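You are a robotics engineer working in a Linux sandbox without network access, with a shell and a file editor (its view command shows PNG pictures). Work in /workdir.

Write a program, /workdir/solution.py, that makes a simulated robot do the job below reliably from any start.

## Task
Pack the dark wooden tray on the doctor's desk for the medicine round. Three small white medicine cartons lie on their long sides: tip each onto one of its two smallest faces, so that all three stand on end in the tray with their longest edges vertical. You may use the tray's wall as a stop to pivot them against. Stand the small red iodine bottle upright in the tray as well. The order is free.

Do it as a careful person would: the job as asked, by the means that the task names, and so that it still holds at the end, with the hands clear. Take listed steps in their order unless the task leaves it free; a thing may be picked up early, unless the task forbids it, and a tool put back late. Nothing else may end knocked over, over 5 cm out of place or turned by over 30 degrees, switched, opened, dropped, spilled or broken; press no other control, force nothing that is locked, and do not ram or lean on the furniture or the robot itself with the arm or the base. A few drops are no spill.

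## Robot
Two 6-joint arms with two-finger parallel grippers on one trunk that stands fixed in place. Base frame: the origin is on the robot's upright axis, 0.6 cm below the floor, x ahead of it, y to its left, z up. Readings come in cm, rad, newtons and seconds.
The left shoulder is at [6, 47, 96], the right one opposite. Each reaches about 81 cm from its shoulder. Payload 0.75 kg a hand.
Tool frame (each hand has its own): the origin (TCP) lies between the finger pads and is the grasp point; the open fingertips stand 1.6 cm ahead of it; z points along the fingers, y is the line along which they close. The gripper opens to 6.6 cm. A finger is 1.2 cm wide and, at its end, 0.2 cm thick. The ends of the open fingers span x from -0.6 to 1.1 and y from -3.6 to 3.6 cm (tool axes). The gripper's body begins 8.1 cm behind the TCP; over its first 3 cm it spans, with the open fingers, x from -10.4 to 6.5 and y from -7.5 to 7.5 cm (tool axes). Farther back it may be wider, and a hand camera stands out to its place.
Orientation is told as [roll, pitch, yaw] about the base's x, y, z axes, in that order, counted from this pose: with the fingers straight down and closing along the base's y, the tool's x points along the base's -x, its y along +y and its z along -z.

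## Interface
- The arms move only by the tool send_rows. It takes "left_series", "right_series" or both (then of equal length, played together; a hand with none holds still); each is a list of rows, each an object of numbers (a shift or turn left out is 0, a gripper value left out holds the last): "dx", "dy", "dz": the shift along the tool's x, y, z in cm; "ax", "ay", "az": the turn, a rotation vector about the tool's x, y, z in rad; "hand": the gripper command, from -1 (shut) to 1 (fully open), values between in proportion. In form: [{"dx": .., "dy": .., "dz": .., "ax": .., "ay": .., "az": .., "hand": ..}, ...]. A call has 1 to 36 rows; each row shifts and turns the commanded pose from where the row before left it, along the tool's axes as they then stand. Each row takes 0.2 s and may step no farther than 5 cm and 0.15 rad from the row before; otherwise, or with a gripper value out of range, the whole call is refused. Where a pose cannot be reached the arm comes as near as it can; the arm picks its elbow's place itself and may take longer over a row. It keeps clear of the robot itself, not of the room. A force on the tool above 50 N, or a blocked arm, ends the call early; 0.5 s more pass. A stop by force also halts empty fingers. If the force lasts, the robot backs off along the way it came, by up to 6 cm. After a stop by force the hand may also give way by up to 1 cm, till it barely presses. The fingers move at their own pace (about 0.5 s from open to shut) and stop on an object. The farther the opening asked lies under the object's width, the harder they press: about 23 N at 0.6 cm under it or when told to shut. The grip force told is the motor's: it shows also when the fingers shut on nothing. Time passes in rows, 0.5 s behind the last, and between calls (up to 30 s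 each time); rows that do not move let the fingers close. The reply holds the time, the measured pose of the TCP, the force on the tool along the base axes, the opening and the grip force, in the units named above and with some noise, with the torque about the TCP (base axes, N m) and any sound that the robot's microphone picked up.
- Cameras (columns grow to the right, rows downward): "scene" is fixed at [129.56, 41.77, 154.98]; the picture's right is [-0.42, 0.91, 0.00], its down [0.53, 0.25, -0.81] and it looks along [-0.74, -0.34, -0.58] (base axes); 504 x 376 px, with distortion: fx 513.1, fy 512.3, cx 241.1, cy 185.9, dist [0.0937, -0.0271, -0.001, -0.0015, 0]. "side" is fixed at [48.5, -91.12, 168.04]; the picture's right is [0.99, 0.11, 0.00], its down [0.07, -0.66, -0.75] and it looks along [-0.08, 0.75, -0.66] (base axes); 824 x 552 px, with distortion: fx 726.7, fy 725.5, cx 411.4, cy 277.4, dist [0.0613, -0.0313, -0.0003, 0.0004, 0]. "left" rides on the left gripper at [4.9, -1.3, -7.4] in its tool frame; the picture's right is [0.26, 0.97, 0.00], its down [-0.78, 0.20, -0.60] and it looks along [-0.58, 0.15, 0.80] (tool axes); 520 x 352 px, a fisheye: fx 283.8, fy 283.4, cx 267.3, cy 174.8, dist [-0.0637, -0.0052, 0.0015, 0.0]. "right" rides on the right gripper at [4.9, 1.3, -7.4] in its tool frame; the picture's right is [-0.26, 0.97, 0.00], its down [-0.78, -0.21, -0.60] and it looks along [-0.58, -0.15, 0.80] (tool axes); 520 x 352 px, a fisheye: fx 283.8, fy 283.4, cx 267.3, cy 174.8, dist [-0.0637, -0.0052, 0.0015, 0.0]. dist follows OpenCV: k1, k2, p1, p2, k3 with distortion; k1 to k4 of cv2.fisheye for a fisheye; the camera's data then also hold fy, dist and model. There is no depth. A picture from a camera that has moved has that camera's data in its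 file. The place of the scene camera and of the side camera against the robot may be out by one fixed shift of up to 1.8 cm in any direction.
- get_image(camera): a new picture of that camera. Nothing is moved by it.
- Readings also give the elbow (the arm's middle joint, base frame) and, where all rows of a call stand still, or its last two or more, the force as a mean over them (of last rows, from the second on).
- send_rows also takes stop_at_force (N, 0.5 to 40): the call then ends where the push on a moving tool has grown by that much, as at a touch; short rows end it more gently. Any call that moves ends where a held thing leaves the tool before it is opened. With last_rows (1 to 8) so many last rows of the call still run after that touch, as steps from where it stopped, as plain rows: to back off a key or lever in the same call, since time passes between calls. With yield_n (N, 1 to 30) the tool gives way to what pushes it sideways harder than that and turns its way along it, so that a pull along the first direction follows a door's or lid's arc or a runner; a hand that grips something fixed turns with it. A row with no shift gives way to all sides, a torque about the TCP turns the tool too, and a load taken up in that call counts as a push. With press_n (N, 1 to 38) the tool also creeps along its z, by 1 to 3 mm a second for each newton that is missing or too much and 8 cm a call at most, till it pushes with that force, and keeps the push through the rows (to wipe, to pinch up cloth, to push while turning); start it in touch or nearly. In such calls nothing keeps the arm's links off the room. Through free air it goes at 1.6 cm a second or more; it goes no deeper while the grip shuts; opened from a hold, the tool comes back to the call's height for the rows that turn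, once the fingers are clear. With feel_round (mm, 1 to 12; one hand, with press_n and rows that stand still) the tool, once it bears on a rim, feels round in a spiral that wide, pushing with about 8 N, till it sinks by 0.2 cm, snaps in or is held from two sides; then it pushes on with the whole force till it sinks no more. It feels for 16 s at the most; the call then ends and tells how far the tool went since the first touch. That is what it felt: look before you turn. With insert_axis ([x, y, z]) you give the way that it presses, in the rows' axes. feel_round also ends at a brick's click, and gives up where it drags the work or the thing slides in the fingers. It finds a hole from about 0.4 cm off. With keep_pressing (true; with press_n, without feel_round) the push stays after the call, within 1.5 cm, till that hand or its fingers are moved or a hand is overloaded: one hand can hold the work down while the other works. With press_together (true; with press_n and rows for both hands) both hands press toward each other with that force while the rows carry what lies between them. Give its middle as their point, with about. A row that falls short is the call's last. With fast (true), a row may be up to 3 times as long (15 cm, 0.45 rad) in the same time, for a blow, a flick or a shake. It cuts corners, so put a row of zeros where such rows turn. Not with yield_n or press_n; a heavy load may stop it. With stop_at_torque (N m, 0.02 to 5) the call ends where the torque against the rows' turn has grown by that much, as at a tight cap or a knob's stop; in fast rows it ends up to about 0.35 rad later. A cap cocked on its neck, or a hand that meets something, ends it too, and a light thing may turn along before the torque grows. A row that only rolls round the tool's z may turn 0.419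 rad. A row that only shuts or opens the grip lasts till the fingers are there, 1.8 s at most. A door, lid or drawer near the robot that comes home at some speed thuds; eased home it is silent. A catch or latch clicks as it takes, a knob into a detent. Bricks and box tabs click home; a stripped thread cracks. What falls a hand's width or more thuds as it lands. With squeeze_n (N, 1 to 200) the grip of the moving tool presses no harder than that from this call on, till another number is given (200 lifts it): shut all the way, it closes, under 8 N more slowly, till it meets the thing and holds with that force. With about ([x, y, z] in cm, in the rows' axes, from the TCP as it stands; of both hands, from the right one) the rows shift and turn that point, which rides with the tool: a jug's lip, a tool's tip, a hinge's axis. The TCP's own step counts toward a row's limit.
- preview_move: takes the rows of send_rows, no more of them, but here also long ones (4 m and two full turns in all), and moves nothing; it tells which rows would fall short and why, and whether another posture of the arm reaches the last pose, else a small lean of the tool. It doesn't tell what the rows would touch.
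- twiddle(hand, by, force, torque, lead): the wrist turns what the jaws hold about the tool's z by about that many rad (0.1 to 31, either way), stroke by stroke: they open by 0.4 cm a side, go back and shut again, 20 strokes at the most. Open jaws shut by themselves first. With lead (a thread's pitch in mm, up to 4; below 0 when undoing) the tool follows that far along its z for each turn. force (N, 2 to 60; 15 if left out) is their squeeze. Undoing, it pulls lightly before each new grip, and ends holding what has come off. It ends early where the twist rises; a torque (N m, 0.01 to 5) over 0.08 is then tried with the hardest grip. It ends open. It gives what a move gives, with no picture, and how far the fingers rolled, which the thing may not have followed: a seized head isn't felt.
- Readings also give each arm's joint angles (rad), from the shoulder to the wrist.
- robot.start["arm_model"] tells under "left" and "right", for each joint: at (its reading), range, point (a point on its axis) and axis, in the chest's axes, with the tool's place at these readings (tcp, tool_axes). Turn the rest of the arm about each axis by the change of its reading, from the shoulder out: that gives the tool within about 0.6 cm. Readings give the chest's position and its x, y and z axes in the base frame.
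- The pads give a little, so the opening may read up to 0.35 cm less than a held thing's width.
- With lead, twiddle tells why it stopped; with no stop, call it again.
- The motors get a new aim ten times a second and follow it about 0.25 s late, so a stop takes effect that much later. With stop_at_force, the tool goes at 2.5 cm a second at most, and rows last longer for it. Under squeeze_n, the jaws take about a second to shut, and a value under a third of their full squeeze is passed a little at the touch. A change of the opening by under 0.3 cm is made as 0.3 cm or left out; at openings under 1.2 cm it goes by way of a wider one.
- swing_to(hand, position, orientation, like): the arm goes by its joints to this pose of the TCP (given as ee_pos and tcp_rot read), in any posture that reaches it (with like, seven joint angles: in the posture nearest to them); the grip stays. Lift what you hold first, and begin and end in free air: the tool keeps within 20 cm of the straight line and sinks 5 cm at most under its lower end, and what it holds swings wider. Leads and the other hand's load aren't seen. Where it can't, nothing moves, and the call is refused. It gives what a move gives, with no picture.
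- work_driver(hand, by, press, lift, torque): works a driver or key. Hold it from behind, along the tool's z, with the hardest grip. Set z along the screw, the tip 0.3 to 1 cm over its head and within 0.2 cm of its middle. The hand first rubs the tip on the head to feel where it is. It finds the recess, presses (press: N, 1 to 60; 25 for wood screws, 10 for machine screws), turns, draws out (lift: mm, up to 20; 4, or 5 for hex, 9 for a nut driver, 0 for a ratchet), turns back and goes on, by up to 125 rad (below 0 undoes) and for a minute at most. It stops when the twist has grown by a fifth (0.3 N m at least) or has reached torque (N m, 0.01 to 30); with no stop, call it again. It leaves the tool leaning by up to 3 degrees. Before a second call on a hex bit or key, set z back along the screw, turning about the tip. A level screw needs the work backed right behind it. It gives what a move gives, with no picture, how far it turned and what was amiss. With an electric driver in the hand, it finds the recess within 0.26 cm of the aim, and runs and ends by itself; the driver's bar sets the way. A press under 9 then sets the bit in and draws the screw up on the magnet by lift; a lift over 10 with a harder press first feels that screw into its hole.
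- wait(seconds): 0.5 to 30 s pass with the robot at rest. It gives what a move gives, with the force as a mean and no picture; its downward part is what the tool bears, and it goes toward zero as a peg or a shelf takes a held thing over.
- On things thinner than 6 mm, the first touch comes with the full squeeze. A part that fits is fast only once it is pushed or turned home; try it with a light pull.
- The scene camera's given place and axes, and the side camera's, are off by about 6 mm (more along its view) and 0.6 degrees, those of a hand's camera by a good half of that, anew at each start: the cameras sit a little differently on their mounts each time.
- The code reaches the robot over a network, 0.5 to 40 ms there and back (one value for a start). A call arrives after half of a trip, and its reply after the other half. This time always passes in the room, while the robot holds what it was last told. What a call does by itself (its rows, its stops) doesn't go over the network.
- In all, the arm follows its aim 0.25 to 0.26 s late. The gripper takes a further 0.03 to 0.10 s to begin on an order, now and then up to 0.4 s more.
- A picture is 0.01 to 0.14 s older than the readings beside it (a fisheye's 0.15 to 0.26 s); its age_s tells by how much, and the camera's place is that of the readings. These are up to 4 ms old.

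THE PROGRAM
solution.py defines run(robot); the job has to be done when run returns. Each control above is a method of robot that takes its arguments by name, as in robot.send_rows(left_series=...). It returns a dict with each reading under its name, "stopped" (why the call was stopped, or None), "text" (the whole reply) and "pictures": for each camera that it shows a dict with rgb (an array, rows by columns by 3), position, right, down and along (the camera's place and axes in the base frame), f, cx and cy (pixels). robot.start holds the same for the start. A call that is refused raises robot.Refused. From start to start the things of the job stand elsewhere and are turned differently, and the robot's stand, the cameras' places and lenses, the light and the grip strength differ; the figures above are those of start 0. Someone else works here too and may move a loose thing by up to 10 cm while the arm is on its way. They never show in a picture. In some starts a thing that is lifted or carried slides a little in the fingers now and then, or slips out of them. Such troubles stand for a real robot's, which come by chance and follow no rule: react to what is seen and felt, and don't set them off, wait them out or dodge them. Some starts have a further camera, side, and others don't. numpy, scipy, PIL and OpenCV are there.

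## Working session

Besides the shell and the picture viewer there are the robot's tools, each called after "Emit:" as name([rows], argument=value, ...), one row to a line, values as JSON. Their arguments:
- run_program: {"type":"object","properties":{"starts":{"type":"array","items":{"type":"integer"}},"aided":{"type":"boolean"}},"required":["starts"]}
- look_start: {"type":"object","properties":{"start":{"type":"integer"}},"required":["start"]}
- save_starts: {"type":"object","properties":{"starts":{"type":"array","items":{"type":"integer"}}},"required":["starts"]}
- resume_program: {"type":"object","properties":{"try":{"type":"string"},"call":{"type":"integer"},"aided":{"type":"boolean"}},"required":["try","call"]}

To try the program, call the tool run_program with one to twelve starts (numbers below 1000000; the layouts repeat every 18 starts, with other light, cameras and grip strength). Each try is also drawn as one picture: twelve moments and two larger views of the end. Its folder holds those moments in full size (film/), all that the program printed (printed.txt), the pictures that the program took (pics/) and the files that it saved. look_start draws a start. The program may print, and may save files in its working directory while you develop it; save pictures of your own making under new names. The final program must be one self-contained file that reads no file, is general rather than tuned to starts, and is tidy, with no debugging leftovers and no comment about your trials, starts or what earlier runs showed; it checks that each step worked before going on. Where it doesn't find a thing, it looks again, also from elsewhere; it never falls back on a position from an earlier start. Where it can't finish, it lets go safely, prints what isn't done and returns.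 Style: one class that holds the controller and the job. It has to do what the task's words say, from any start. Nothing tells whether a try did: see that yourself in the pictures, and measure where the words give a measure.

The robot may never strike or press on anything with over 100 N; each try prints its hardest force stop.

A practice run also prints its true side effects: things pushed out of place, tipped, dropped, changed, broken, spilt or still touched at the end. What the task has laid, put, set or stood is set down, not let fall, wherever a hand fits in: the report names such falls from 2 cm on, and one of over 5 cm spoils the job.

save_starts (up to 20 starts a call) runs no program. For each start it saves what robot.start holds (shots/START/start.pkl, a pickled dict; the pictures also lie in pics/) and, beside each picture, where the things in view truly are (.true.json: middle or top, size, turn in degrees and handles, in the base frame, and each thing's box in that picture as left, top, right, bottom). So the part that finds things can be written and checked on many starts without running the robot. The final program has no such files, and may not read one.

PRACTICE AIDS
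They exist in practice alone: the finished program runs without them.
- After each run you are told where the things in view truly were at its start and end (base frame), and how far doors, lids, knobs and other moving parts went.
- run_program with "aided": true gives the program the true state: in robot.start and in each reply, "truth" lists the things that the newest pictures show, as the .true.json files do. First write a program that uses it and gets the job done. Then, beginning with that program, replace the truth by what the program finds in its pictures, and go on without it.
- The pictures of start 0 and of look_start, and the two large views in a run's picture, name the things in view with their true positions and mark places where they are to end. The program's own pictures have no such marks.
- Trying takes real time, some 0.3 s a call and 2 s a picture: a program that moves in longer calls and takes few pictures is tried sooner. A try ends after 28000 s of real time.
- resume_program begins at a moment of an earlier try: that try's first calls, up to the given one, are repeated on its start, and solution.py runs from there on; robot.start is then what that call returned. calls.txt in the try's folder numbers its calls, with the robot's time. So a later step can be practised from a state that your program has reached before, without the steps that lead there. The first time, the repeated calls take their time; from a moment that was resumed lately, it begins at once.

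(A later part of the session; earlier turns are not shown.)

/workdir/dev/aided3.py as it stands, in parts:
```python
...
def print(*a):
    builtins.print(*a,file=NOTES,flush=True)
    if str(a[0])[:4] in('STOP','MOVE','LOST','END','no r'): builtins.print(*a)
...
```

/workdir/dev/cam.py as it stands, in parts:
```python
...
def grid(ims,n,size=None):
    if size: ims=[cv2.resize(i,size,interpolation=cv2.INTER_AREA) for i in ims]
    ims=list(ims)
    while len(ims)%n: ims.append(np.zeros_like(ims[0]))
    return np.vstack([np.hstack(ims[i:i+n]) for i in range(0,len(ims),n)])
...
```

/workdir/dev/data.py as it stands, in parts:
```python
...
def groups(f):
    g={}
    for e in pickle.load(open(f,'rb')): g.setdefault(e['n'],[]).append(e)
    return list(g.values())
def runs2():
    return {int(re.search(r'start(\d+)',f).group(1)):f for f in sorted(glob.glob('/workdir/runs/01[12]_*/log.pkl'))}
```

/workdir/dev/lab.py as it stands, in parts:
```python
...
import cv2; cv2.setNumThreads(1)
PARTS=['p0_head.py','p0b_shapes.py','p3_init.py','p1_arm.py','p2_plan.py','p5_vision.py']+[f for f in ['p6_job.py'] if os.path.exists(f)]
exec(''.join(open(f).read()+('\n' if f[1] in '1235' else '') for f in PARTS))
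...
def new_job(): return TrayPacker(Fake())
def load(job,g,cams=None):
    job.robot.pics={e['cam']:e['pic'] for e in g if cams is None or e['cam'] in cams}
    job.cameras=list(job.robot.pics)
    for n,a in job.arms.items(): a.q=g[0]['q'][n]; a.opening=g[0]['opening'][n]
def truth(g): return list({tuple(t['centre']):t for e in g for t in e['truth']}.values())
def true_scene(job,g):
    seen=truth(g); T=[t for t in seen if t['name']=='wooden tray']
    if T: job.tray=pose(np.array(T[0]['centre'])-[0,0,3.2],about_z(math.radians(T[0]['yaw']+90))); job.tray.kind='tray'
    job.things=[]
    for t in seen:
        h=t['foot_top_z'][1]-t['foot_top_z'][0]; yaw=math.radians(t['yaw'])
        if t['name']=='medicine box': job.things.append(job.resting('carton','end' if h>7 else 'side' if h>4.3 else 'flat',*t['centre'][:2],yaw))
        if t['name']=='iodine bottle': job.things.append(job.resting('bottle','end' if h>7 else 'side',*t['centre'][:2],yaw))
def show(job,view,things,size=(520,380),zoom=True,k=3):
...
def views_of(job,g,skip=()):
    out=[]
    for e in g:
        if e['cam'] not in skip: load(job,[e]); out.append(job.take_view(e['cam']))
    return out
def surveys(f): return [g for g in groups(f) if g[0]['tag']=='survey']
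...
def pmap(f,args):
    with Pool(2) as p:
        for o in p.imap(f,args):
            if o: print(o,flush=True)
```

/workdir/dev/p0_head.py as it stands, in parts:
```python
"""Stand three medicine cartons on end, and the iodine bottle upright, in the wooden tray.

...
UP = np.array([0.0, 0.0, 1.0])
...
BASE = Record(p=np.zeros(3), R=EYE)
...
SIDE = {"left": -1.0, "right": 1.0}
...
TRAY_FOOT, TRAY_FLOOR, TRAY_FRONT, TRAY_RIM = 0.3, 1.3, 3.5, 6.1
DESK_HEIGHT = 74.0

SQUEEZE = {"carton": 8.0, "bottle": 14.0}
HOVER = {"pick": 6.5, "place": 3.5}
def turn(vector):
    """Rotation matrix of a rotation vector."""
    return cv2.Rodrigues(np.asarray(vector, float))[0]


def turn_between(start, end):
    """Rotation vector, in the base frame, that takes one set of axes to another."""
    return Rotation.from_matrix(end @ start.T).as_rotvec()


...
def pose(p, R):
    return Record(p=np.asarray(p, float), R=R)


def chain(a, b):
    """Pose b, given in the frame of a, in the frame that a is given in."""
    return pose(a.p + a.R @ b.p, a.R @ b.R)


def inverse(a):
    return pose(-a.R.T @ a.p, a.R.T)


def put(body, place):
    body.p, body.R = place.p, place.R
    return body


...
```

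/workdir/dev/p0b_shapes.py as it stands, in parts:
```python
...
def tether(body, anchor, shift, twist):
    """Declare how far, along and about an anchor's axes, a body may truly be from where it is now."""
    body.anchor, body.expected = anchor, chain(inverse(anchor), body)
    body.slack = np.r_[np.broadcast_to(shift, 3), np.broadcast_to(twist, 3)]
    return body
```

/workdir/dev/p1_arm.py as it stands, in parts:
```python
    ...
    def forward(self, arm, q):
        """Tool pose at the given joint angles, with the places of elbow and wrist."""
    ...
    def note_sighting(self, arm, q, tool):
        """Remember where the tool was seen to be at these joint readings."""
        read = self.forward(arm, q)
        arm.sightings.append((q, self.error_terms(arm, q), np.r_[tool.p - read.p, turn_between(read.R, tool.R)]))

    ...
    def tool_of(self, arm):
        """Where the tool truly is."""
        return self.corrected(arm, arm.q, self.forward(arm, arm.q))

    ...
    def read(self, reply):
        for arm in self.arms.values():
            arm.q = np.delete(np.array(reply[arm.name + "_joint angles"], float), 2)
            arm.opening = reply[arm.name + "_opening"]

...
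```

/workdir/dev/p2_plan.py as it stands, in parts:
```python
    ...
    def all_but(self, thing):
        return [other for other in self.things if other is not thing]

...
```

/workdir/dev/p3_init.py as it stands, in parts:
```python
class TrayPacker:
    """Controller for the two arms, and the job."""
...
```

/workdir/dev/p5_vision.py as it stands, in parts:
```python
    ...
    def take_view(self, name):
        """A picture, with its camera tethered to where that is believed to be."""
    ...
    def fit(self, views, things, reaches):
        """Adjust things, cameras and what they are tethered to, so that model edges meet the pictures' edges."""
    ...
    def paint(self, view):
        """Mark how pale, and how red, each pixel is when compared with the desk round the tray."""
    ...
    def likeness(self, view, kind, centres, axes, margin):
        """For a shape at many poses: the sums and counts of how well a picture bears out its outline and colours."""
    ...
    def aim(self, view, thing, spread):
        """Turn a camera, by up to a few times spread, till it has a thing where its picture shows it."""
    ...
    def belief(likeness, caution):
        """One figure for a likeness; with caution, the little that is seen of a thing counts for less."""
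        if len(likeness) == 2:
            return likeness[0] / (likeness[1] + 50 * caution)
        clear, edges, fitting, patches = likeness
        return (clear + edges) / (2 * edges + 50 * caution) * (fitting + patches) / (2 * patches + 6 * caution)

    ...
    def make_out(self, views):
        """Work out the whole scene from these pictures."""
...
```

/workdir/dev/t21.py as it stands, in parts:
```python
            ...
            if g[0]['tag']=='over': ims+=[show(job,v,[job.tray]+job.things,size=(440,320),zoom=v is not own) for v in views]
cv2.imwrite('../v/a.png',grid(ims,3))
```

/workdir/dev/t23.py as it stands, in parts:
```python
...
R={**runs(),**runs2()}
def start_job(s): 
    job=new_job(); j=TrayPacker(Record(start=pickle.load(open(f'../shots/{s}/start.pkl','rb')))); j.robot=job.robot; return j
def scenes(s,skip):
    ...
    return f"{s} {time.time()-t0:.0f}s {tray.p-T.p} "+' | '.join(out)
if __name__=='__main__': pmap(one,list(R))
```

View /workdir/start0/pics/000_side.png

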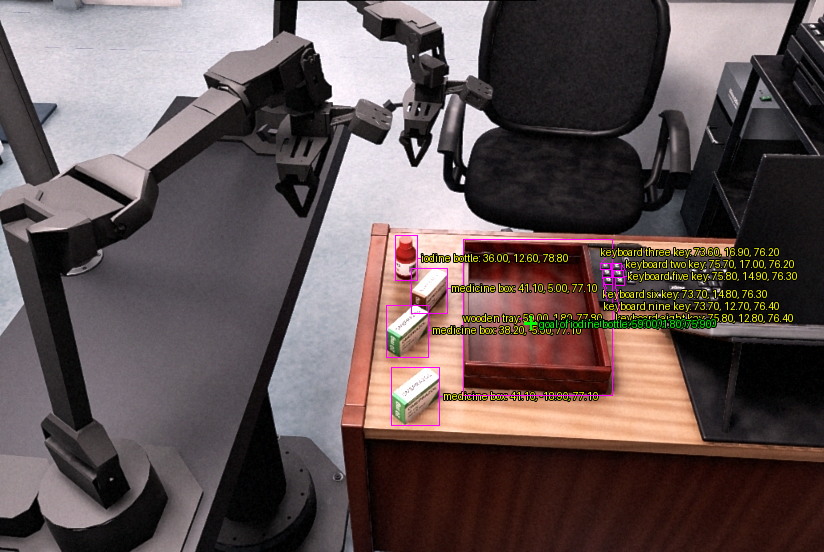

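View /workdir/start0/pics/000_scene.png

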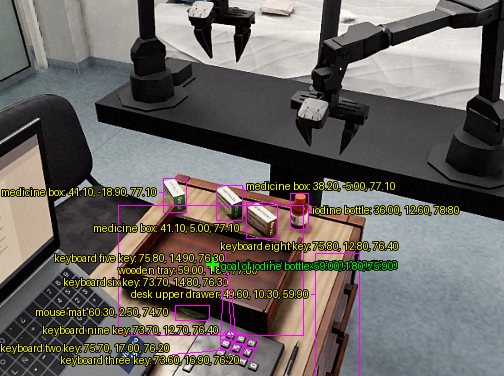

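```bash
cd /workdir/dev && tail -c 200 p5_vision.py | od -c | tail -3; cat >> p5_vision.py <<'EOF'


    def track(self, arm, thing, cameras):
        """Find anew where a hand is, by the thing that it is to take or holds and by what stands around."""
        views = [self.take_view(name) for name in cameras]
        own = views[cameras.index(arm.name)]
        for view in views:
            self.paint(view)
        tether(self.tray, BASE, 0.05, 0.002)
        for other in self.things:
            tether(other, self.tray, 0.15, 0.02)
        if self.grip:
            tether(put(thing, chain(own.anchor, self.grip.held)), own.anchor, [0.5, 0.2, 0.5], [0.03, 0.08, 0.03])
        else:
            self.aim(own, thing, 0.04)
        self.fit(views, [self.tray] + self.things, [1.0, 0.7, 0.5, 0.4, 0.3, 0.2, 0.15, 0.1])
        return views, own
EOF
cat > t24.py <<'EOF'
from t23 import *
def replay(s,skip,tags=('hover','near','over')):
    job=start_job(s); sc=scenes(s,skip); i=-1
    for g in groups(R[s]):
        tag=g[0]['tag']
        if tag=='survey':
            i+=1; job.tray,job.things,job.mounts,new=copy.deepcopy(sc[i]); job.grip=None
            for a in SIDE: job.arms[a].sightings+=new[a]
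            j2=new_job(); true_scene(j2,g); T=j2.tray; target=None
            continue
        arm=job.arms[g[0]['arm']]; load(job,g,[e['cam'] for e in g if e['cam'] not in skip])
        if target is None:
            tool=job.tool_of(arm); target=min(job.things,key=lambda t:np.linalg.norm((t.p-(tool.p-6.5*(tool.R[:,2]/tool.R[2,2] if tool.R[2,0]<0 else UP)))[:2]))
        if tag=='shut':
            job.grip=Record(thing=target,held=snapped(chain(inverse(job.tool_of(arm)),target),target))
        if tag in tags:
            if job.grip and arm.opening<2.5: continue
            yield i,tag,g,job,arm,target,T
def snapped(held,thing):
    if thing.round: axis=held.R[:,2]; want=axis*[1,0,1]
    else: k=np.argmax(abs(held.R[1])); axis=held.R[:,k]; want=axis*[0,1,0]
    want=want/np.linalg.norm(want)
    return pose(held.p*[1,0,1],turn(np.cross(axis,want))@held.R)
def one(s):
    out=[]
    for i,tag,g,job,arm,target,T in replay(s,['side']):
        t0=time.time(); prior=job.tool_of(arm); read=job.forward(arm,arm.q)
        views,own=job.track(arm,target,job.cameras); tool=own.anchor
        W=chain(T,inverse(job.tray)); p=chain(W,target).p
        tr=[t for t in truth(g) if t['name']!='wooden tray']; e=min((p-t['centre'] for t in tr),key=np.linalg.norm)
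        bel=[job.belief(job.likeness(v,target.kind,target.p[None],target.R[None],0.4),0.3)[0] for v in views]
        ok=np.linalg.norm(e)<1.5
        if ok: job.note_sighting(arm,own.q,tool)
        extra=''
        if job.grip:
            h=chain(inverse(tool),target); extra=f'held {h.p-job.grip.held.p} {np.degrees(turn_between(job.grip.held.R,h.R)).round(0)}'; job.grip.held=h
        out.append(f"{s} {i} {tag:5} {arm.name[0]} {target.kind[0]}{target.posture[0]} {time.time()-t0:.1f}s err {e} {'!!' if np.linalg.norm(e)>0.7 else '  '} gp {np.linalg.norm(tool.p-prior.p):.1f} {np.degrees(np.linalg.norm(turn_between(prior.R,tool.R))):.1f} raw {np.linalg.norm(tool.p-read.p):.1f} {np.degrees(np.linalg.norm(turn_between(read.R,tool.R))):.1f} bel {' '.join(f'{b:.2f}' for b in bel)} {extra}")
    return '\n'.join(out)
if __name__=='__main__':
    np.set_printoptions(precision=1,floatmode='fixed'); pmap(one,[int(a) for a in sys.argv[1:]])
EOF
ls /tmp/sc_*_1.pkl | wc -l; python t24.py 20 21 22 23 24 25 26
```

```text
0000260       =       p   o   s   e   (   v   i   e   w   .   p   ,    
0000300   v   i   e   w   .   R   )  \n
0000310
31
20 0 hover l cs 0.2s err [ 0.2 -0.4 -0.1]    gp 0.7 0.9 raw 0.3 3.5 bel 0.10 0.42 0.46 
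20 0 near  l cs 0.1s err [ 0.1 -0.4 -0.1]    gp 0.3 0.7 raw 0.4 4.1 bel 0.40 
20 0 over  l cs 0.2s err [ 0.2 -0.4 -0.3]    gp 0.5 0.7 raw 1.5 3.9 bel 0.04 0.00 0.00 held [ 0.2  0.2 -0.1] [-0.0  1.0  1.0]
20 1 hover r cs 0.2s err [ 0.2 -0.2 -0.0]    gp 0.6 0.5 raw 0.7 3.5 bel 0.16 0.43 0.45 
20 1 near  r cs 0.1s err [ 0.2 -0.2 -0.0]    gp 0.3 0.6 raw 1.0 3.3 bel 0.42 
20 1 over  r cs 0.2s err [ 0.4 -0.2 -0.2]    gp 0.7 1.1 raw 0.4 2.4 bel 0.24 0.33 0.53 held [-0.2 -0.1  0.1] [-0.0 -4.0  0.0]
20 2 hover l cs 0.2s err [ 0.1 -0.4 -0.1]    gp 0.8 0.3 raw 1.1 2.9 bel 0.07 0.00 0.41 
20 2 near  l cs 0.1s err [ 0.2 -0.5 -0.1]    gp 0.2 0.9 raw 1.0 2.2 bel 0.49 
20 2 over  l cs 0.2s err [ 0.3 -0.3 -0.2]    gp 0.3 1.0 raw 1.1 3.8 bel 0.16 0.29 0.00 held [0.3 0.2 0.4] [ 0.0 -3.0  1.0]
21 0 hover r cs 0.2s err [ 0.1 -0.0  0.0]    gp 0.2 0.5 raw 1.9 9.5 bel 0.52 0.41 0.59 
21 0 near  r cs 0.1s err [ 0.1 -0.0  0.0]    gp 0.1 0.2 raw 1.9 9.8 bel 0.35 
21 0 over  r cs 0.2s err [ 0.6 -0.3 -0.4] !! gp 0.3 1.2 raw 1.8 10.3 bel 0.07 0.00 0.31 held [ 0.2 -0.1 -0.0] [-1.0  0.0  1.0]
21 1 hover l be 0.2s err [ 0.3 -0.1  0.0]    gp 0.9 0.7 raw 1.1 6.2 bel 0.62 0.47 0.56 
21 1 near  l be 0.1s err [ 0.3 -0.1  0.0]    gp 0.2 0.6 raw 1.1 5.9 bel 0.61 
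21 1 over  l be 0.2s err [ 0.7 -0.1 -0.6] !! gp 0.6 0.6 raw 1.1 6.5 bel 0.00 0.08 0.64 held [ 0.4 -0.0 -0.0] [-1.0 -0.0  0.0]
21 2 hover r cs 0.2s err [ 0.3 -0.0  0.1]    gp 0.2 1.8 raw 1.5 10.8 bel 0.53 0.37 0.56 
21 2 near  r cs 0.1s err [ 0.3 -0.1  0.1]    gp 0.4 0.3 raw 1.3 10.8 bel 0.39 
21 2 over  r cs 0.2s err [ 1.2 -0.4 -0.3] !! gp 0.5 2.2 raw 3.0 9.9 bel 0.33 0.00 0.41 held [ 0.4  0.2 -0.8] [-0.0 -3.0 -0.0]
21 3 hover l cs 0.2s err [ 0.2 -0.0 -0.1]    gp 0.8 0.8 raw 1.8 6.5 bel 0.06 0.28 0.53 
21 3 near  l cs 0.1s err [ 0.2  0.0 -0.1]    gp 0.2 0.2 raw 1.9 6.7 bel 0.48 
21 3 over  l cs 0.2s err [ 0.3 -0.2 -0.8] !! gp 0.8 2.5 raw 2.2 5.6 bel 0.00 0.36 0.00 held [-0.5 -0.1  1.0] [ 0.0 -8.0 -0.0]
22 0 hover l cs 0.2s err [ 0.2  0.2 -0.1]    gp 0.8 0.8 raw 1.1 1.8 bel 0.00 0.42 0.43 
22 0 near  l cs 0.1s err [ 0.3  0.2 -0.1]    gp 0.1 0.4 raw 1.1 1.9 bel 0.42 
22 0 over  l cs 0.2s err [ 0.3  0.0 -0.2]    gp 0.7 0.7 raw 1.0 0.1 bel 0.21 0.30 0.00 held [-0.0 -0.1 -0.4] [-0.0 -2.0 -0.0]
22 1 hover l cs 0.2s err [ 0.4  0.1 -0.2]    gp 1.0 1.3 raw 0.9 2.5 bel 0.17 0.53 0.47 
22 1 near  l cs 0.1s err [ 0.4  0.1 -0.2]    gp 0.3 0.2 raw 0.9 2.2 bel 0.40 
22 1 over  l cs 0.2s err [0.1 0.2 0.1]    gp 0.7 1.2 raw 1.6 1.0 bel 0.16 0.40 0.27 held [ 0.1 -0.0  0.0] [-0.0  2.0  1.0]
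22 2 hover r be 0.2s err [ 0.2  0.2 -0.0]    gp 1.7 1.7 raw 2.2 3.7 bel 0.26 0.62 0.57 
22 2 near  r be 0.1s err [0.3 0.2 0.1]    gp 0.9 1.7 raw 2.6 4.3 bel 0.56 
22 3 hover r cs 0.2s err [ 1.8 -6.5 -0.0] !! gp 0.8 0.4 raw 1.2 4.3 bel 0.00 0.04 0.16 
22 4 hover r cs 0.2s err [ 0.2  0.1 -0.1]    gp 0.9 0.4 raw 0.8 4.8 bel 0.00 0.43 0.55 
22 4 near  r cs 0.1s err [ 0.2  0.1 -0.1]    gp 0.2 0.3 raw 0.8 4.4 bel 0.52 
22 4 over  r cs 0.2s err [ 0.2 -0.1 -0.1]    gp 0.7 1.2 raw 2.4 3.8 bel 0.22 0.00 0.41 held [ 0.1  0.1 -0.4] [-1.0 -1.0  1.0]
23 0 hover l cs 0.2s err [-0.2 -0.4  0.0]    gp 0.6 1.1 raw 0.5 2.7 bel 0.00 0.29 0.37 
23 0 near  l cs 0.1s err [-0.2 -0.3 -0.0]    gp 0.2 0.4 raw 0.6 3.0 bel 0.44 
23 0 over  l cs 0.1s err [0.4 0.8 0.8] !! gp 1.2 2.9 raw 1.2 2.4 bel 0.33 0.20 0.25 held [-0.2  0.1 -0.2] [ 0.0 -0.0  0.0]
23 1 hover r cs 0.2s err [ 0.2 -0.2  0.0]    gp 0.9 1.0 raw 0.6 2.9 bel 0.22 0.50 0.43 
23 1 near  r cs 0.1s err [ 0.2 -0.2  0.1]    gp 0.3 0.3 raw 0.7 2.8 bel 0.54 
23 1 over  r cs 0.2s err [ 2.1 -0.8  1.6] !! gp 0.9 1.9 raw 0.9 0.8 bel 0.20 0.40 0.27 held [ 0.3 -0.0 -0.2] [ 0.0  1.0 -1.0]
23 2 hover l be 0.2s err [-0.1 -0.0  0.1]    gp 0.5 0.4 raw 1.0 2.9 bel 0.21 0.38 0.53 
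23 2 near  l be 0.1s err [-0.0 -0.1  0.2]    gp 0.2 0.1 raw 1.0 2.8 bel 0.52 
23 2 over  l be 0.2s err [-0.1 -0.0  0.1]    gp 0.6 1.1 raw 0.4 3.1 bel 0.17 0.33 0.50 held [ 0.2  0.1 -0.3] [-1.0 -1.0  0.0]
23 3 hover r cs 0.2s err [ 0.2 -0.2  0.1]    gp 0.8 0.8 raw 0.7 2.8 bel 0.28 0.52 0.57 
23 3 near  r cs 0.1s err [ 0.2 -0.2  0.0]    gp 0.2 0.2 raw 0.9 2.8 bel 0.45 
23 3 over  r cs 0.2s err [ 1.6 -0.8  1.8] !! gp 0.7 3.0 raw 0.8 2.4 bel 0.22 0.31 0.26 held [ 0.4 -0.0 -0.9] [ 0.0  1.0 -1.0]
24 0 hover l be 0.2s err [ 0.1 -0.4  0.0]    gp 1.3 2.3 raw 1.2 6.1 bel 0.35 0.52 0.65 
24 0 near  l be 0.1s err [ 0.1 -0.5  0.1]    gp 0.2 0.6 raw 1.3 6.5 bel 0.59 
24 0 over  l be 0.2s err [ 1.8  0.6 -0.8] !! gp 0.7 1.8 raw 0.9 5.4 bel 0.05 0.07 0.56 held [-0.2  0.2 -0.3] [ 2.0 -7.0 -1.0]
24 1 hover r cs 0.2s err [ 0.0 -0.2  0.1]    gp 0.7 0.3 raw 0.5 2.7 bel 0.32 0.52 0.64 
24 1 near  r cs 0.1s err [ 0.0 -0.1  0.1]    gp 0.5 0.6 raw 0.3 2.4 bel 0.51 
24 1 over  r cs 0.2s err [ 0.1  0.2 -0.1]    gp 0.4 0.8 raw 0.4 1.5 bel 0.26 0.04 0.12 held [ 0.1  0.0 -0.1] [ 0.0 -1.0  0.0]
24 2 hover r cs 0.2s err [ 0.1 -0.1  0.0]    gp 0.5 0.6 raw 0.7 3.2 bel 0.22 0.48 0.57 
24 2 near  r cs 0.1s err [ 0.2 -0.1  0.0]    gp 0.3 0.2 raw 0.4 3.3 bel 0.47 
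24 2 over  r cs 0.2s err [0.3 0.2 0.1]    gp 0.2 1.2 raw 0.3 2.1 bel 0.52 0.29 0.51 held [ 0.1 -0.0  0.3] [ 1.0 -1.0  1.0]
25 0 hover r cs 0.2s err [ 0.1 -0.2  0.0]    gp 0.9 0.6 raw 0.6 3.2 bel 0.29 0.33 0.45 
25 0 near  r cs 0.1s err [ 0.1 -0.2  0.1]    gp 0.1 0.4 raw 0.7 3.2 bel 0.39 
25 0 over  r cs 0.1s err [-0.2 -0.1 -0.0]    gp 0.8 1.7 raw 2.3 4.3 bel 0.31 0.16 0.00 held [ 0.0  0.1 -0.3] [0.0 1.0 0.0]
25 1 hover l be 0.2s err [-0.1 -0.2  0.2]    gp 0.3 0.6 raw 0.6 2.1 bel 0.49 0.55 0.48 
25 1 near  l be 0.1s err [-0.1 -0.3  0.2]    gp 0.2 0.3 raw 0.5 2.2 bel 0.60 
25 1 over  l be 0.2s err [0.3 0.0 0.1]    gp 0.3 0.7 raw 0.6 2.1 bel 0.29 0.24 0.63 held [0.4 0.2 0.1] [ 0.0  0.0 -0.0]
25 2 hover r cs 0.2s err [ 0.2 -0.4  0.1]    gp 0.7 0.4 raw 1.5 2.7 bel 0.00 0.42 0.41 
25 2 near  r cs 0.1s err [ 0.3 -0.4  0.1]    gp 0.1 0.3 raw 1.5 2.9 bel 0.45 
25 2 over  r cs 0.2s err [ 0.4  0.2 -0.1]    gp 0.8 0.4 raw 2.1 4.5 bel 0.43 0.29 0.44 held [-0.2  0.1 -0.3] [0.0 3.0 0.0]
25 3 hover r cs 0.2s err [ 0.4 -0.3  0.1]    gp 0.4 0.5 raw 1.3 3.1 bel 0.35 0.52 0.53 
25 3 near  r cs 0.1s err [ 0.4 -0.3  0.1]    gp 0.2 1.6 raw 1.2 2.1 bel 0.52 
25 4 hover r cs 0.2s err [ 0.4 -0.3  0.1]    gp 0.2 0.2 raw 1.4 2.6 bel 0.35 0.52 0.54 
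25 4 near  r cs 0.1s err [ 0.4 -0.4  0.1]    gp 0.2 1.5 raw 1.2 2.0 bel 0.51 
25 4 over  r cs 0.1s err [ 0.4 -0.2 -0.0]    gp 0.3 0.6 raw 2.7 4.3 bel 0.04 0.08 0.49 held [ 0.2  0.1 -0.2] [ 0.0 -1.0  0.0]
26 0 hover r be 0.2s err [ 0.0 -0.1 -0.1]    gp 0.8 0.9 raw 1.0 5.3 bel 0.38 0.58 0.67 
26 0 near  r be 0.1s err [ 0.0 -0.1 -0.1]    gp 0.3 0.9 raw 1.2 5.3 bel 0.52 
26 0 over  r be 0.2s err [ 0.2  0.0 -0.1]    gp 1.0 1.6 raw 1.1 3.6 bel 0.14 0.34 0.47 held [ 0.0 -0.3  0.0] [ 1.0 -3.0 -1.0]
26 1 hover r cs 0.2s err [ 0.1 -0.1 -0.0]    gp 0.5 0.5 raw 0.6 4.3 bel 0.39 0.52 0.45 
26 1 near  r cs 0.1s err [ 0.1 -0.1  0.0]    gp 0.3 0.5 raw 0.9 4.7 bel 0.51 
26 1 over  r cs 0.2s err [ 0.0  0.1 -0.2]    gp 0.3 1.3 raw 0.6 4.3 bel 0.37 0.36 0.57 held [ 0.2  0.0 -0.1] [-1.0 -0.0  2.0]
26 2 hover r cs 0.2s err [0.2 0.1 0.0]    gp 0.4 0.5 raw 0.7 4.3 bel 0.44 0.52 0.54 
26 2 near  r cs 0.1s err [0.2 0.1 0.0]    gp 0.2 0.4 raw 0.7 4.6 bel 0.50 
26 2 over  r cs 0.2s err [ 0.2  0.2 -0.2]    gp 0.3 0.8 raw 0.9 4.7 bel 0.57 0.43 0.51 held [-0.7 -0.1  1.0] [-0.0  0.0  2.0]
26 3 hover r cs 0.2s err [ 0.1 -0.1 -0.0]    gp 0.2 0.3 raw 0.5 4.3 bel 0.50 0.51 0.53 
26 3 near  r cs 0.1s err [ 0.1 -0.1 -0.1]    gp 0.4 1.0 raw 0.9 4.9 bel 0.40 
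26 3 over  r cs 0.2s err [-0.0  0.1 -0.2]    gp 0.4 0.9 raw 0.9 5.5 bel 0.28 0.36 0.42 held [ 0.2  0.0 -0.3] [-1.0  2.0  1.0]
```

```bash
cd /workdir/dev && cat > t25.py <<'EOF'
from t24 import *
ims=[]
for a in sys.argv[1:]:
    s,k=map(int,a.split(':'))
    for i,tag,g,job,arm,target,T in replay(s,['side']):
        if i>k: break
        views,own=job.track(arm,target,job.cameras)
        if i==k and tag=='over': ims+=[show(job,v,[job.tray]+job.things,size=(480,340),zoom=v is not own) for v in views]
        job.note_sighting(arm,own.q,own.anchor)
cv2.imwrite('../v/a.png',grid(ims,3))
EOF
python t25.py 23:1 24:0 21:2
```

```text
(no output)
```

View /workdir/v/a.png

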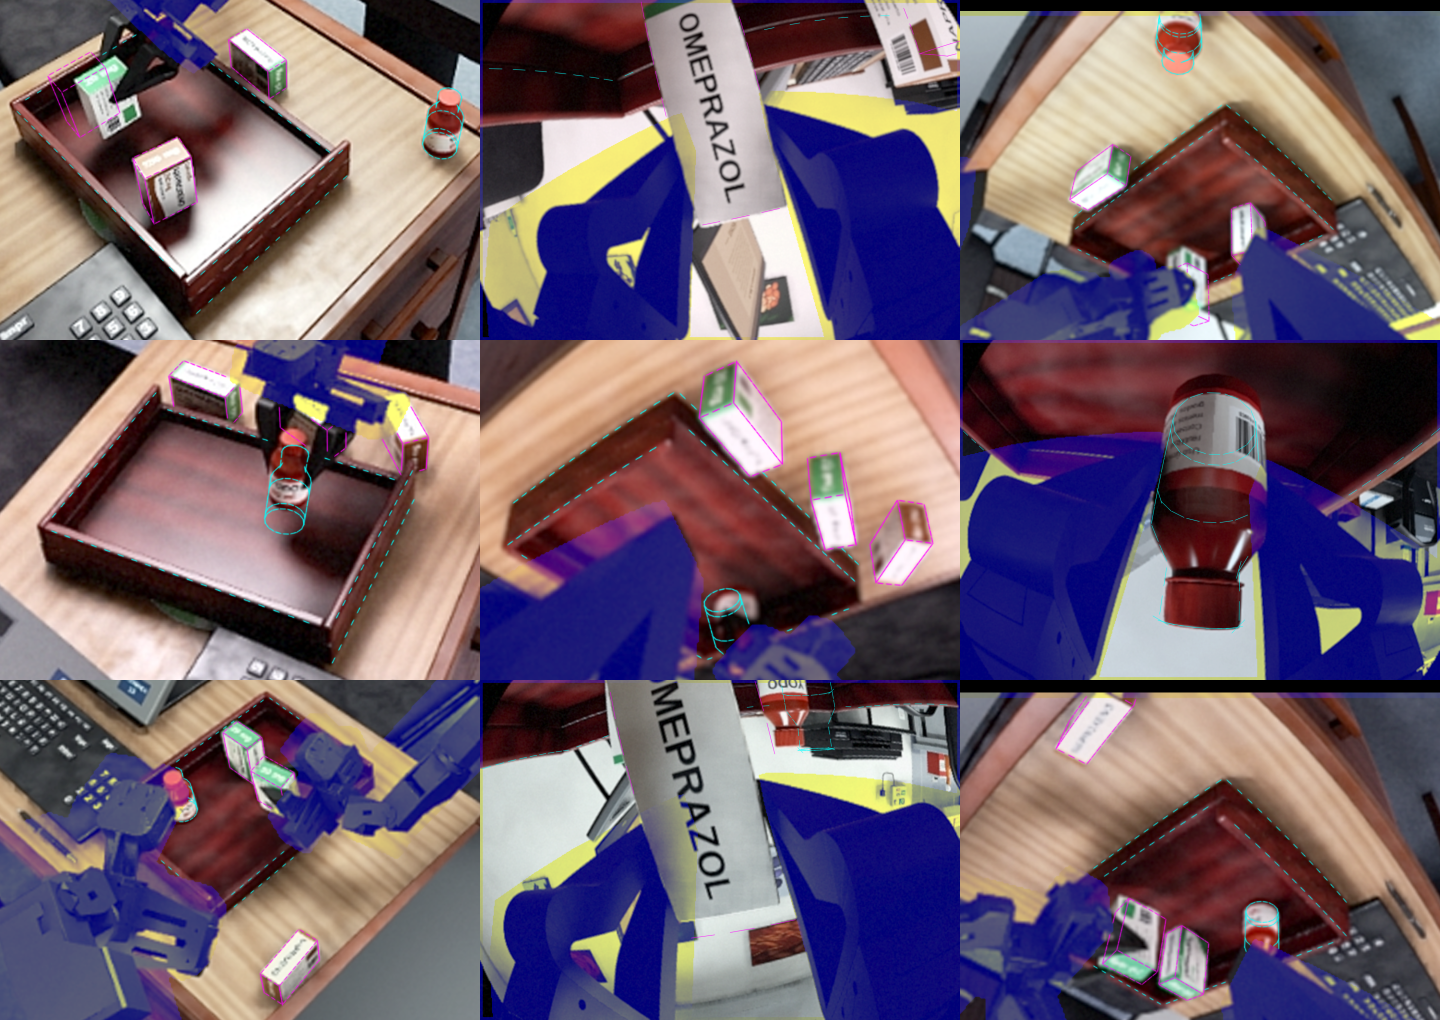

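```bash
cd /workdir/runs && grep -h -A0 "down " 01[12]_*/notes.txt | grep -v tool | head -60; sed -n 1,24p 011_start23/notes.txt
```

```text
    down 0.61/8.1 0.24/7.4 0.08/9.8 0.05/10.0
--
    down 0.95/4.8 0.09/6.0 -0.04/8.8 -0.13/10.4
--
    down 0.6/6.4 0.09/6.9 0.03/7.4 -0.15/9.3
--
    down 0.63/3.6 0.24/3.4 -0.02/6.8 -0.17/8.6
--
    down 0.58/7.1 0.2/9.1 0.05/7.8 -0.02/12.0
--
    down 0.48/4.2 0.06/5.5 -0.05/7.0 -0.17/9.5
--
    down 0.75/6.5 0.39/6.1 0.0/5.9 -0.04/11.5
--
    down 0.49/6.7 0.08/6.1 -0.06/10.0 -0.09/13.5
--
    down 0.68/6.2 0.04/3.7 0.05/7.1 -0.11/9.4
--
    down 0.65/4.6 0.24/7.2 -0.08/6.1 -0.15/9.2
--
    down 0.66/3.7 0.04/4.6 -0.11/7.0 -0.12/9.0
--
    down 0.89/5.7 -0.05/5.3 0.04/5.8 -0.22/5.6
--
    down 0.67/4.7 0.01/5.4 0.06/11.7 0.03/12.8
--
    down 0.61/8.5 0.15/8.3 0.12/9.7 0.12/11.3
--
    down 0.62/4.3 0.09/4.6 0.01/8.4 0.09/10.2
--
    down 1.76/8.8 1.56/10.9 0.59/12.5 0.25/11.4
--
    down 0.79/4.1 0.27/3.8 0.01/5.3 0.03/8.6
--
    down 0.77/4.6 0.11/4.3 -0.08/8.2 -0.07/10.8
--
    down 0.57/7.0 0.34/5.4 -0.02/9.6 0.08/11.6
--
    down 0.69/6.8 0.07/6.8 -0.08/9.4 -0.13/10.5
--
    down 0.6/7.2 0.19/5.1 -0.03/9.1 -0.08/9.4
--
    down 0.63/7.4 0.01/7.5 -0.0/10.1 -0.01/13.0
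--
    down 0.84/4.5 0.05/5.8 -0.16/8.0 -0.16/8.6
--
    down 0.69/7.1 0.16/8.4 0.13/10.4 0.16/7.6
--
    down 0.64/5.2 0.03/6.6 0.08/8.2 -0.01/9.8
--
    down 0.41/4.0 0.08/1.2 -0.07/7.8 -0.1/10.5
--
    down 0.77/7.2 0.16/9.0 0.13/8.0 0.13/12.3
--
    down 0.68/7.7 0.15/7.7 -0.15/9.2 -0.25/10.7
--
    down 0.59/7.0 0.27/6.0 -0.14/9.1 -0.22/10.2
--
    down 0.51/-3.2 0.06/5.0 -0.21/7.2 -0.22/10.0
--
carton side left [28.9 -5.5 77. ] [-28.    62.   -10.07] [57.12  4.01 79.7 ]
    hover [28.9, -5.5, 77.0] tool [-2.7  0.4  7.4] -145.0 0 74.5 op 6.6
    near [28.9, -5.5, 77.0] tool [-1.5  0.3  3.9] -145.0 0 74.5 op 6.6
    at [28.9, -5.5, 77.0] tool [-0.  -0.1  1.4] -145.0 0 74.5 op 6.6
    shut [29.1, -5.8, 77.0] tool [ 0.  -0.4  1.2] -143.0 0 74.5 op 2.94
    lifted [28.7, -5.1, 81.4] tool [-0.1 -0.2  1.3] -143.0 1 78.9 op 2.94
    over [56.7, 3.6, 83.5] tool [-0.4  0.   1.3] -108.0 90 79.6 op 2.94
STOP spoil carton
carton side right [ 28.  -17.9  77. ] [-28.   62.   -6.4] [56.75 -6.49 79.7 ]
    hover [28.0, -17.9, 77.0] tool [-2.   0.1  7.9] 66.0 0 74.5 op 6.6
    near [28.0, -17.9, 77.0] tool [0.1 0.  4.2] 66.0 0 74.5 op 6.6
    at [28.0, -17.9, 77.0] tool [1.  0.  1.9] 66.0 0 74.5 op 6.6
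    shut [27.4, -17.6, 77.0] tool [1.  0.6 1.7] 68.0 0 74.5 op 2.98
    lifted [27.4, -17.7, 82.8] tool [1.  0.6 1.7] 68.0 1 80.2 op 2.98
    over [55.3, -6.0, 82.5] tool [2.  0.3 1.1] 12.0 87 78.4 op 2.98
    low [55.3, -6.0, 81.0] tool [2.  0.3 1.1] 15.0 87 77.0 op 2.96
    down 0.65/4.6 0.24/7.2 -0.08/6.1 -0.15/9.2
    down [55.4, -5.8, 79.7] tool [2.  0.3 1.1] -17.0 89 75.8 op 2.95
bottle end left [30.1  22.2  78.75] [ 22.    22.   -43.84] [46.75  7.87 80.05]
    hover [30.1, 22.2, 78.7] tool [ 0.4 -0.3  7.7] -171.0 0 74.5 op 6.6
    near [30.1, 22.2, 78.7] tool [0.1 0.  3.1] -171.0 0 74.5 op 6.6
    at [30.1, 22.2, 78.7] tool [ 0.4 -0.1  0.5] -171.0 0 74.5 op 6.6
    shut [30.5, 22.2, 78.7] tool [0.4 0.2 0.4] -170.0 0 74.5 op 3.72
    lifted [29.7, 22.3, 84.6] tool [0.3 0.1 0.4] -170.0 2 80.3 op 3.72
```

```bash
cd /workdir/dev && python - <<'EOF'
s=open('p5_vision.py').read()
i=s.index("\n\n    def track(")
s=s[:i].rstrip('\n')+'''

    def seek(self, views, own, thing):
        """Search round where a hand is believed to be for the pose that the pictures bear out best."""
        tool, load = own.anchor, [thing] if self.grip else []
        draws, best = np.random.default_rng(0).normal(size=(700, 6)), np.zeros((1, 6))
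        for size, margin in ((1.0, 1.0), (0.5, 0.8), (0.3, 0.6), (0.15, 0.45)):
            errors = np.resize(best, draws.shape) + size * draws
            places, turns = tool.p + errors[:, :3], Rotation.from_rotvec(0.03 * errors[:, 3:]).as_matrix()
            sights = [(own, body.kind, tool.p + np.einsum("ni,nij->nj", body.p - places, turns), turns.transpose(0, 2, 1) @ body.R)
                      for body in [self.tray] + self.all_but(self.grip and thing)]
            sights += [(view, body.kind, places + turns @ (body.p - tool.p), turns @ body.R)
                       for body in load for view in views if view is not own]
            likenesses = [self.likeness(*sight, margin) for sight in sights]
            support = sum(np.array([1, 0.3, 3, 0][:len(likeness)]) @ likeness for likeness in likenesses)
            order = np.argsort(SEEK_PRIOR * (errors ** 2).sum(axis=1) - support)
            best = errors[order[:12]]
        move = chain(pose(places[order[0]], turns[order[0]] @ tool.R), inverse(tool))
        for body in [tool, own] + load:
            put(body, chain(move, body))

    def track(self, arm, thing, cameras):
        """Find anew where a hand is, by the thing that it is to take or holds and by what stands around."""
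        views = [self.take_view(name) for name in cameras]
        own = views[cameras.index(arm.name)]
        for view in views:
            self.paint(view)
        tether(self.tray, BASE, 0.05, 0.002)
        for other in self.things:
            tether(other, self.tray, 0.15, 0.02)
        if self.grip:
            tether(put(thing, chain(own.anchor, self.grip.held)), own.anchor, [0.5, 0.2, 0.5], [0.03, 0.08, 0.03])
        self.seek(views, own, thing)
        self.fit(views, [self.tray] + self.things, [0.5, 0.4, 0.3, 0.2, 0.15, 0.1])
        return views, own
'''
open('p5_vision.py','w').write(s)
s=open('p0_head.py').read()
s=s.replace("DESK_HEIGHT = 74.0\n","DESK_HEIGHT = 74.0\nSEEK_PRIOR = 0.5\n")
open('p0_head.py','w').write(s)
EOF
cat > t26.py <<'EOF'
from t24 import *
def one(s):
    out=[]
    for i,tag,g,job,arm,target,T in replay(s,sys.argv[1].split(',')[1:],('hover','near','over','low')):
        t0=time.time(); prior=job.tool_of(arm)
        views,own=job.track(arm,target,job.cameras); tool=own.anchor
        W=chain(T,inverse(job.tray)); p=chain(W,target).p
        tr=[t for t in truth(g) if t['name']!='wooden tray']; e=min((p-t['centre'] for t in tr),key=np.linalg.norm,default=0*p)
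        bel=[job.belief(job.likeness(v,target.kind,target.p[None],target.R[None],0.4),0.3)[0] for v in views]
        if job.grip or np.linalg.norm(e)<1.5: job.note_sighting(arm,own.q,tool)
        extra=''
        if job.grip:
            h=chain(inverse(tool),target); extra=f'held {h.p-job.grip.held.p} {np.degrees(turn_between(job.grip.held.R,h.R)).round(0)}'; job.grip.held=h
        out.append((tag,e,f"{s} {i} {tag:5} {arm.name[0]} {target.kind[0]}{target.posture[0]} {time.time()-t0:.1f}s err {e} gp {np.linalg.norm(tool.p-prior.p):.1f} {np.degrees(np.linalg.norm(turn_between(prior.R,tool.R))):.1f} bel {' '.join(f'{b:.2f}' for b in bel)} {extra}"))
    return out
if __name__=='__main__':
    np.set_printoptions(precision=1,floatmode='fixed')
    with Pool(2) as p: O=sum(p.map(one,list(runs2())),[])
    for tag in ('hover','near','over','low'):
        E=np.array([e for t,e,l in O if t==tag]); n=np.linalg.norm(E,axis=1)
        print(tag,len(E),'median %.2f 90%% %.2f'%(np.median(n),np.percentile(n,90)),'z mean %.2f sd %.2f'%(E[:,2].mean(),E[:,2].std()))
    for t,e,l in O:
        if np.linalg.norm(e)>0.9: print(l)
EOF
time python t26.py x,side
```

```text
hover 58 median 0.25 90% 0.46 z mean -0.04 sd 0.19
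near 56 median 0.25 90% 0.44 z mean -0.03 sd 0.19
over 53 median 0.43 90% 0.74 z mean -0.04 sd 0.31
low 39 median 0.57 90% 1.15 z mean 0.02 sd 0.49
21 1 low   l be 0.1s err [-0.2  1.3  0.5] gp 1.6 0.7 bel 0.62 held [ 0.2 -0.1 -0.1] [-0.0 -1.0  0.0]
21 2 low   r cs 0.2s err [0.6 0.3 0.6] gp 0.1 0.3 bel 0.29 held [-0.4 -0.1  0.1] [-0.0 -1.0 -0.0]
21 3 over  l cs 0.3s err [ 0.8  0.4 -1.1] gp 0.9 3.1 bel 0.00 0.33 0.01 held [-0.1 -0.1  0.4] [ 0.0 -4.0 -0.0]
22 3 hover r cs 0.3s err [ 1.8 -6.5 -0.1] gp 1.2 0.6 bel 0.00 0.05 0.16 
22 4 low   r cs 0.1s err [-0.4  0.9  0.1] gp 0.5 1.2 bel 0.04 held [ 0.1  0.1 -0.2] [ 0.0 -1.0  0.0]
23 2 low   l be 0.1s err [-1.1 -0.1 -0.1] gp 1.0 1.8 bel 0.40 held [-0.0  0.0 -0.1] [-0.0 -1.0  0.0]
27 1 low   r cs 0.2s err [-0.5  1.3 -0.0] gp 1.0 1.0 bel 0.29 held [ 0.2 -0.0 -0.0] [ 0.0  0.0 -0.0]
28 2 over  l be 0.3s err [ 0.6 -0.1 -0.7] gp 0.2 0.3 bel 0.08 0.24 0.52 held [-0.2  0.2  0.2] [-1.0 -0.0  1.0]
29 2 hover r cf 0.3s err [ 0.1  0.4 -1.3] gp 0.6 0.9 bel 0.40 0.47 0.34 
29 2 near  r cf 0.2s err [-0.0  0.3 -1.3] gp 0.3 0.5 bel 0.38 
30 2 over  l be 0.3s err [ 0.2 -1.0  0.7] gp 1.1 3.6 bel 0.39 0.30 0.47 held [ 0.3 -0.1 -0.5] [-1.0 -0.0  0.0]
30 2 low   l be 0.1s err [-0.7 -1.4  2.4] gp 2.0 1.8 bel 0.46 held [ 0.1 -0.0 -0.1] [-0.0 -1.0  0.0]
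31 0 hover r cs 0.3s err [-7.3  1.1 -0.1] gp 1.0 0.9 bel 0.00 0.04 0.00 
32 3 low   l be 0.1s err [-0.8  1.5  0.8] gp 2.1 1.0 bel 0.51 held [-0.0  0.0 -0.1] [ 1.0 -1.0 -0.0]
real	0m26.009s
user	0m43.490s
sys	0m2.426s
```

```bash
cd /workdir/dev && cat > t27.py <<'EOF'
from t24 import *
def one(s):
    out=[]; rng=np.random.default_rng(s)
    for i,tag,g,job,arm,target,T in replay(s,sys.argv[1].split(',')[1:],('hover','near','over')):
        views,own=job.track(arm,target,job.cameras); tool=own.anchor
        W=chain(T,inverse(job.tray)); tr=[t for t in truth(g) if t['name']!='wooden tray']
        for t in job.things+[job.tray]:
            p=chain(W,t).p; e=min((np.linalg.norm((p-x['centre'])[:2]) for x in truth(g)),default=0)
            role='tray' if t is job.tray else 'target' if t is target else 'other'
            a=rng.uniform(0,7); d=rng.uniform(3,8)*np.array([np.cos(a),np.sin(a),0])
            L=sum(job.likeness(v,t.kind,np.array([t.p,t.p+d]),np.array([t.R,t.R]),0.5) for v in views)
            Lo=job.likeness(own,t.kind,np.array([t.p,t.p+d]),np.array([t.R,t.R]),0.5)
            out.append((s,i,tag,role,t.kind,e,L,Lo))
        if job.grip or min(np.linalg.norm(chain(W,target).p-t['centre']) for t in tr)<1.5: job.note_sighting(arm,own.q,tool)
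        if job.grip: job.grip.held=chain(inverse(tool),target)
    return out
if __name__=='__main__':
    with Pool(2) as p: O=sum(p.map(one,list(runs2())),[])
    pickle.dump(O,open('/tmp/chg.pkl','wb'))
    B=TrayPacker.belief
    def doubt(L,c,prior): 
        if len(L)==2: return (L[0]+prior*50*c)/(L[1]+50*c)
        w=L[3]/(L[3]+6*c); return w*B(L,1e-3)+(1-w)*prior
    for tag in ('hover','near','over'):
      for role in ('target','other','tray'):
        S=[o for o in O if o[2]==tag and o[3]==role and o[5]<1.5]
        for name,f in (('all',lambda o:B(o[6],0.3)),('own',lambda o:B(o[7],0.3)),('soft',lambda o:doubt(o[6],0.5,0.6))):
            X=np.array([f(o) for o in S]); print(tag,role,name,len(S),'true',np.percentile(X[:,0],[0,2,10,50]),'moved',np.percentile(X[:,1],[50,90,98,100]))
EOF
time python t27.py x,side
```

```text
hover target all 56 true [0.24 0.38 0.45 0.61] moved [0.08 0.19 0.36 0.44]
hover target own 56 true [0.29 0.34 0.4  0.5 ] moved [0.03 0.14 0.2  0.25]
hover target soft 56 true [0.39 0.46 0.54 0.68] moved [0.22 0.36 0.48 0.52]
hover other all 174 true [0.22 0.27 0.38 0.55] moved [0.09 0.22 0.31 0.73]
hover other own 174 true [0. 0. 0. 0.] moved [0.   0.1  0.21 0.3 ]
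hover other soft 174 true [0.34 0.45 0.53 0.66] moved [0.25 0.39 0.53 0.82]
hover tray all 58 true [0.32 0.35 0.49 0.57] moved [-0.01  0.16  0.28  0.31]
hover tray own 58 true [0.   0.02 0.12 0.31] moved [0.   0.19 0.24 0.26]
hover tray soft 58 true [0.38 0.41 0.54 0.62] moved [0.07 0.22 0.35 0.37]
near target all 56 true [0.24 0.29 0.38 0.48] moved [0.01 0.15 0.17 0.21]
near target own 56 true [0.24 0.29 0.38 0.48] moved [0.01 0.15 0.17 0.21]
near target soft 56 true [0.4  0.54 0.63 0.7 ] moved [0.39 0.48 0.6  0.6 ]
near other all 168 true [0. 0. 0. 0.] moved [0.   0.09 0.24 0.3 ]
near other own 168 true [0. 0. 0. 0.] moved [0.   0.09 0.24 0.3 ]
near other soft 168 true [0.37 0.41 0.54 0.6 ] moved [0.6  0.6  0.6  0.62]
near tray all 56 true [-0.07 -0.04  0.09  0.29] moved [0.01 0.18 0.28 0.32]
near tray own 56 true [-0.07 -0.04  0.09  0.29] moved [0.01 0.18 0.28 0.32]
near tray soft 56 true [0.38 0.46 0.53 0.6 ] moved [0.43 0.6  0.65 0.69]
over target all 53 true [0.   0.02 0.22 0.4 ] moved [0.08 0.24 0.36 0.39]
over target own 53 true [0.   0.   0.   0.25] moved [0.03 0.25 0.31 0.32]
over target soft 53 true [0.29 0.3  0.39 0.52] moved [0.29 0.4  0.49 0.5 ]
over other all 159 true [0.09 0.22 0.38 0.52] moved [0.09 0.22 0.31 0.4 ]
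over other own 159 true [0. 0. 0. 0.] moved [0.   0.18 0.29 0.35]
over other soft 159 true [0.3  0.42 0.51 0.65] moved [0.26 0.39 0.48 0.53]
over tray all 53 true [0.32 0.35 0.45 0.55] moved [0.03 0.26 0.31 0.4 ]
over tray own 53 true [-0.08 -0.06  0.1   0.46] moved [0.17 0.44 0.53 0.54]
over tray soft 53 true [0.38 0.4  0.51 0.6 ] moved [0.11 0.33 0.39 0.45]
real	0m22.655s
user	0m38.762s
sys	0m1.528s
```

```bash
cd /workdir/dev && cat > t28.py <<'EOF'
from t23 import *
s,k=map(int,sys.argv[1].split(':'))
job=start_job(s)
for i,g in enumerate(surveys(R[s])[:k+1]):
    views=views_of(job,g,['side']); job.make_out(views)
for t in job.things: print(t.kind,t.posture,t.p,[(round(f[0],2),f[2],f[3]) for f in getattr(t,'found',[])[:3]])
print([(t['name'],t['centre'],t['tilt']) for t in truth(g)])
cv2.imwrite('../v/a.png',grid([show(job,v,job.things,size=(400,300)) for v in views],4))
EOF
python t28.py 20:3
```

```text
carton flat [61.05 15.43 76.2 ] [(np.float64(0.58), 'carton', 'flat'), (np.float64(0.54), 'carton', 'end'), (np.float64(0.49), 'carton', 'side')]
carton end [53.81 -2.26 78.69] [(np.float64(0.54), 'carton', 'end'), (np.float64(0.49), 'carton', 'side'), (np.float64(0.41), 'bottle', 'end')]
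carton side [60.73  2.68 77.32] [(np.float64(0.43), 'carton', 'side'), (np.float64(0.41), 'bottle', 'end'), (np.float64(0.38), 'carton', 'end')]
bottle end [40.39 21.76 77.76] [(np.float64(0.41), 'bottle', 'end'), (np.float64(0.18), 'bottle', 'side')]
[('medicine box', [53.5, -2.4, 78.7], 90), ('wooden tray', [57.2, 5.1, 76.7], 0), ('medicine box', [60.1, 2.8, 78.7], 90), ('medicine box', [60.8, 14.6, 76.3], 90), ('iodine bottle', [40.0, 21.2, 77.8], 0)]
```

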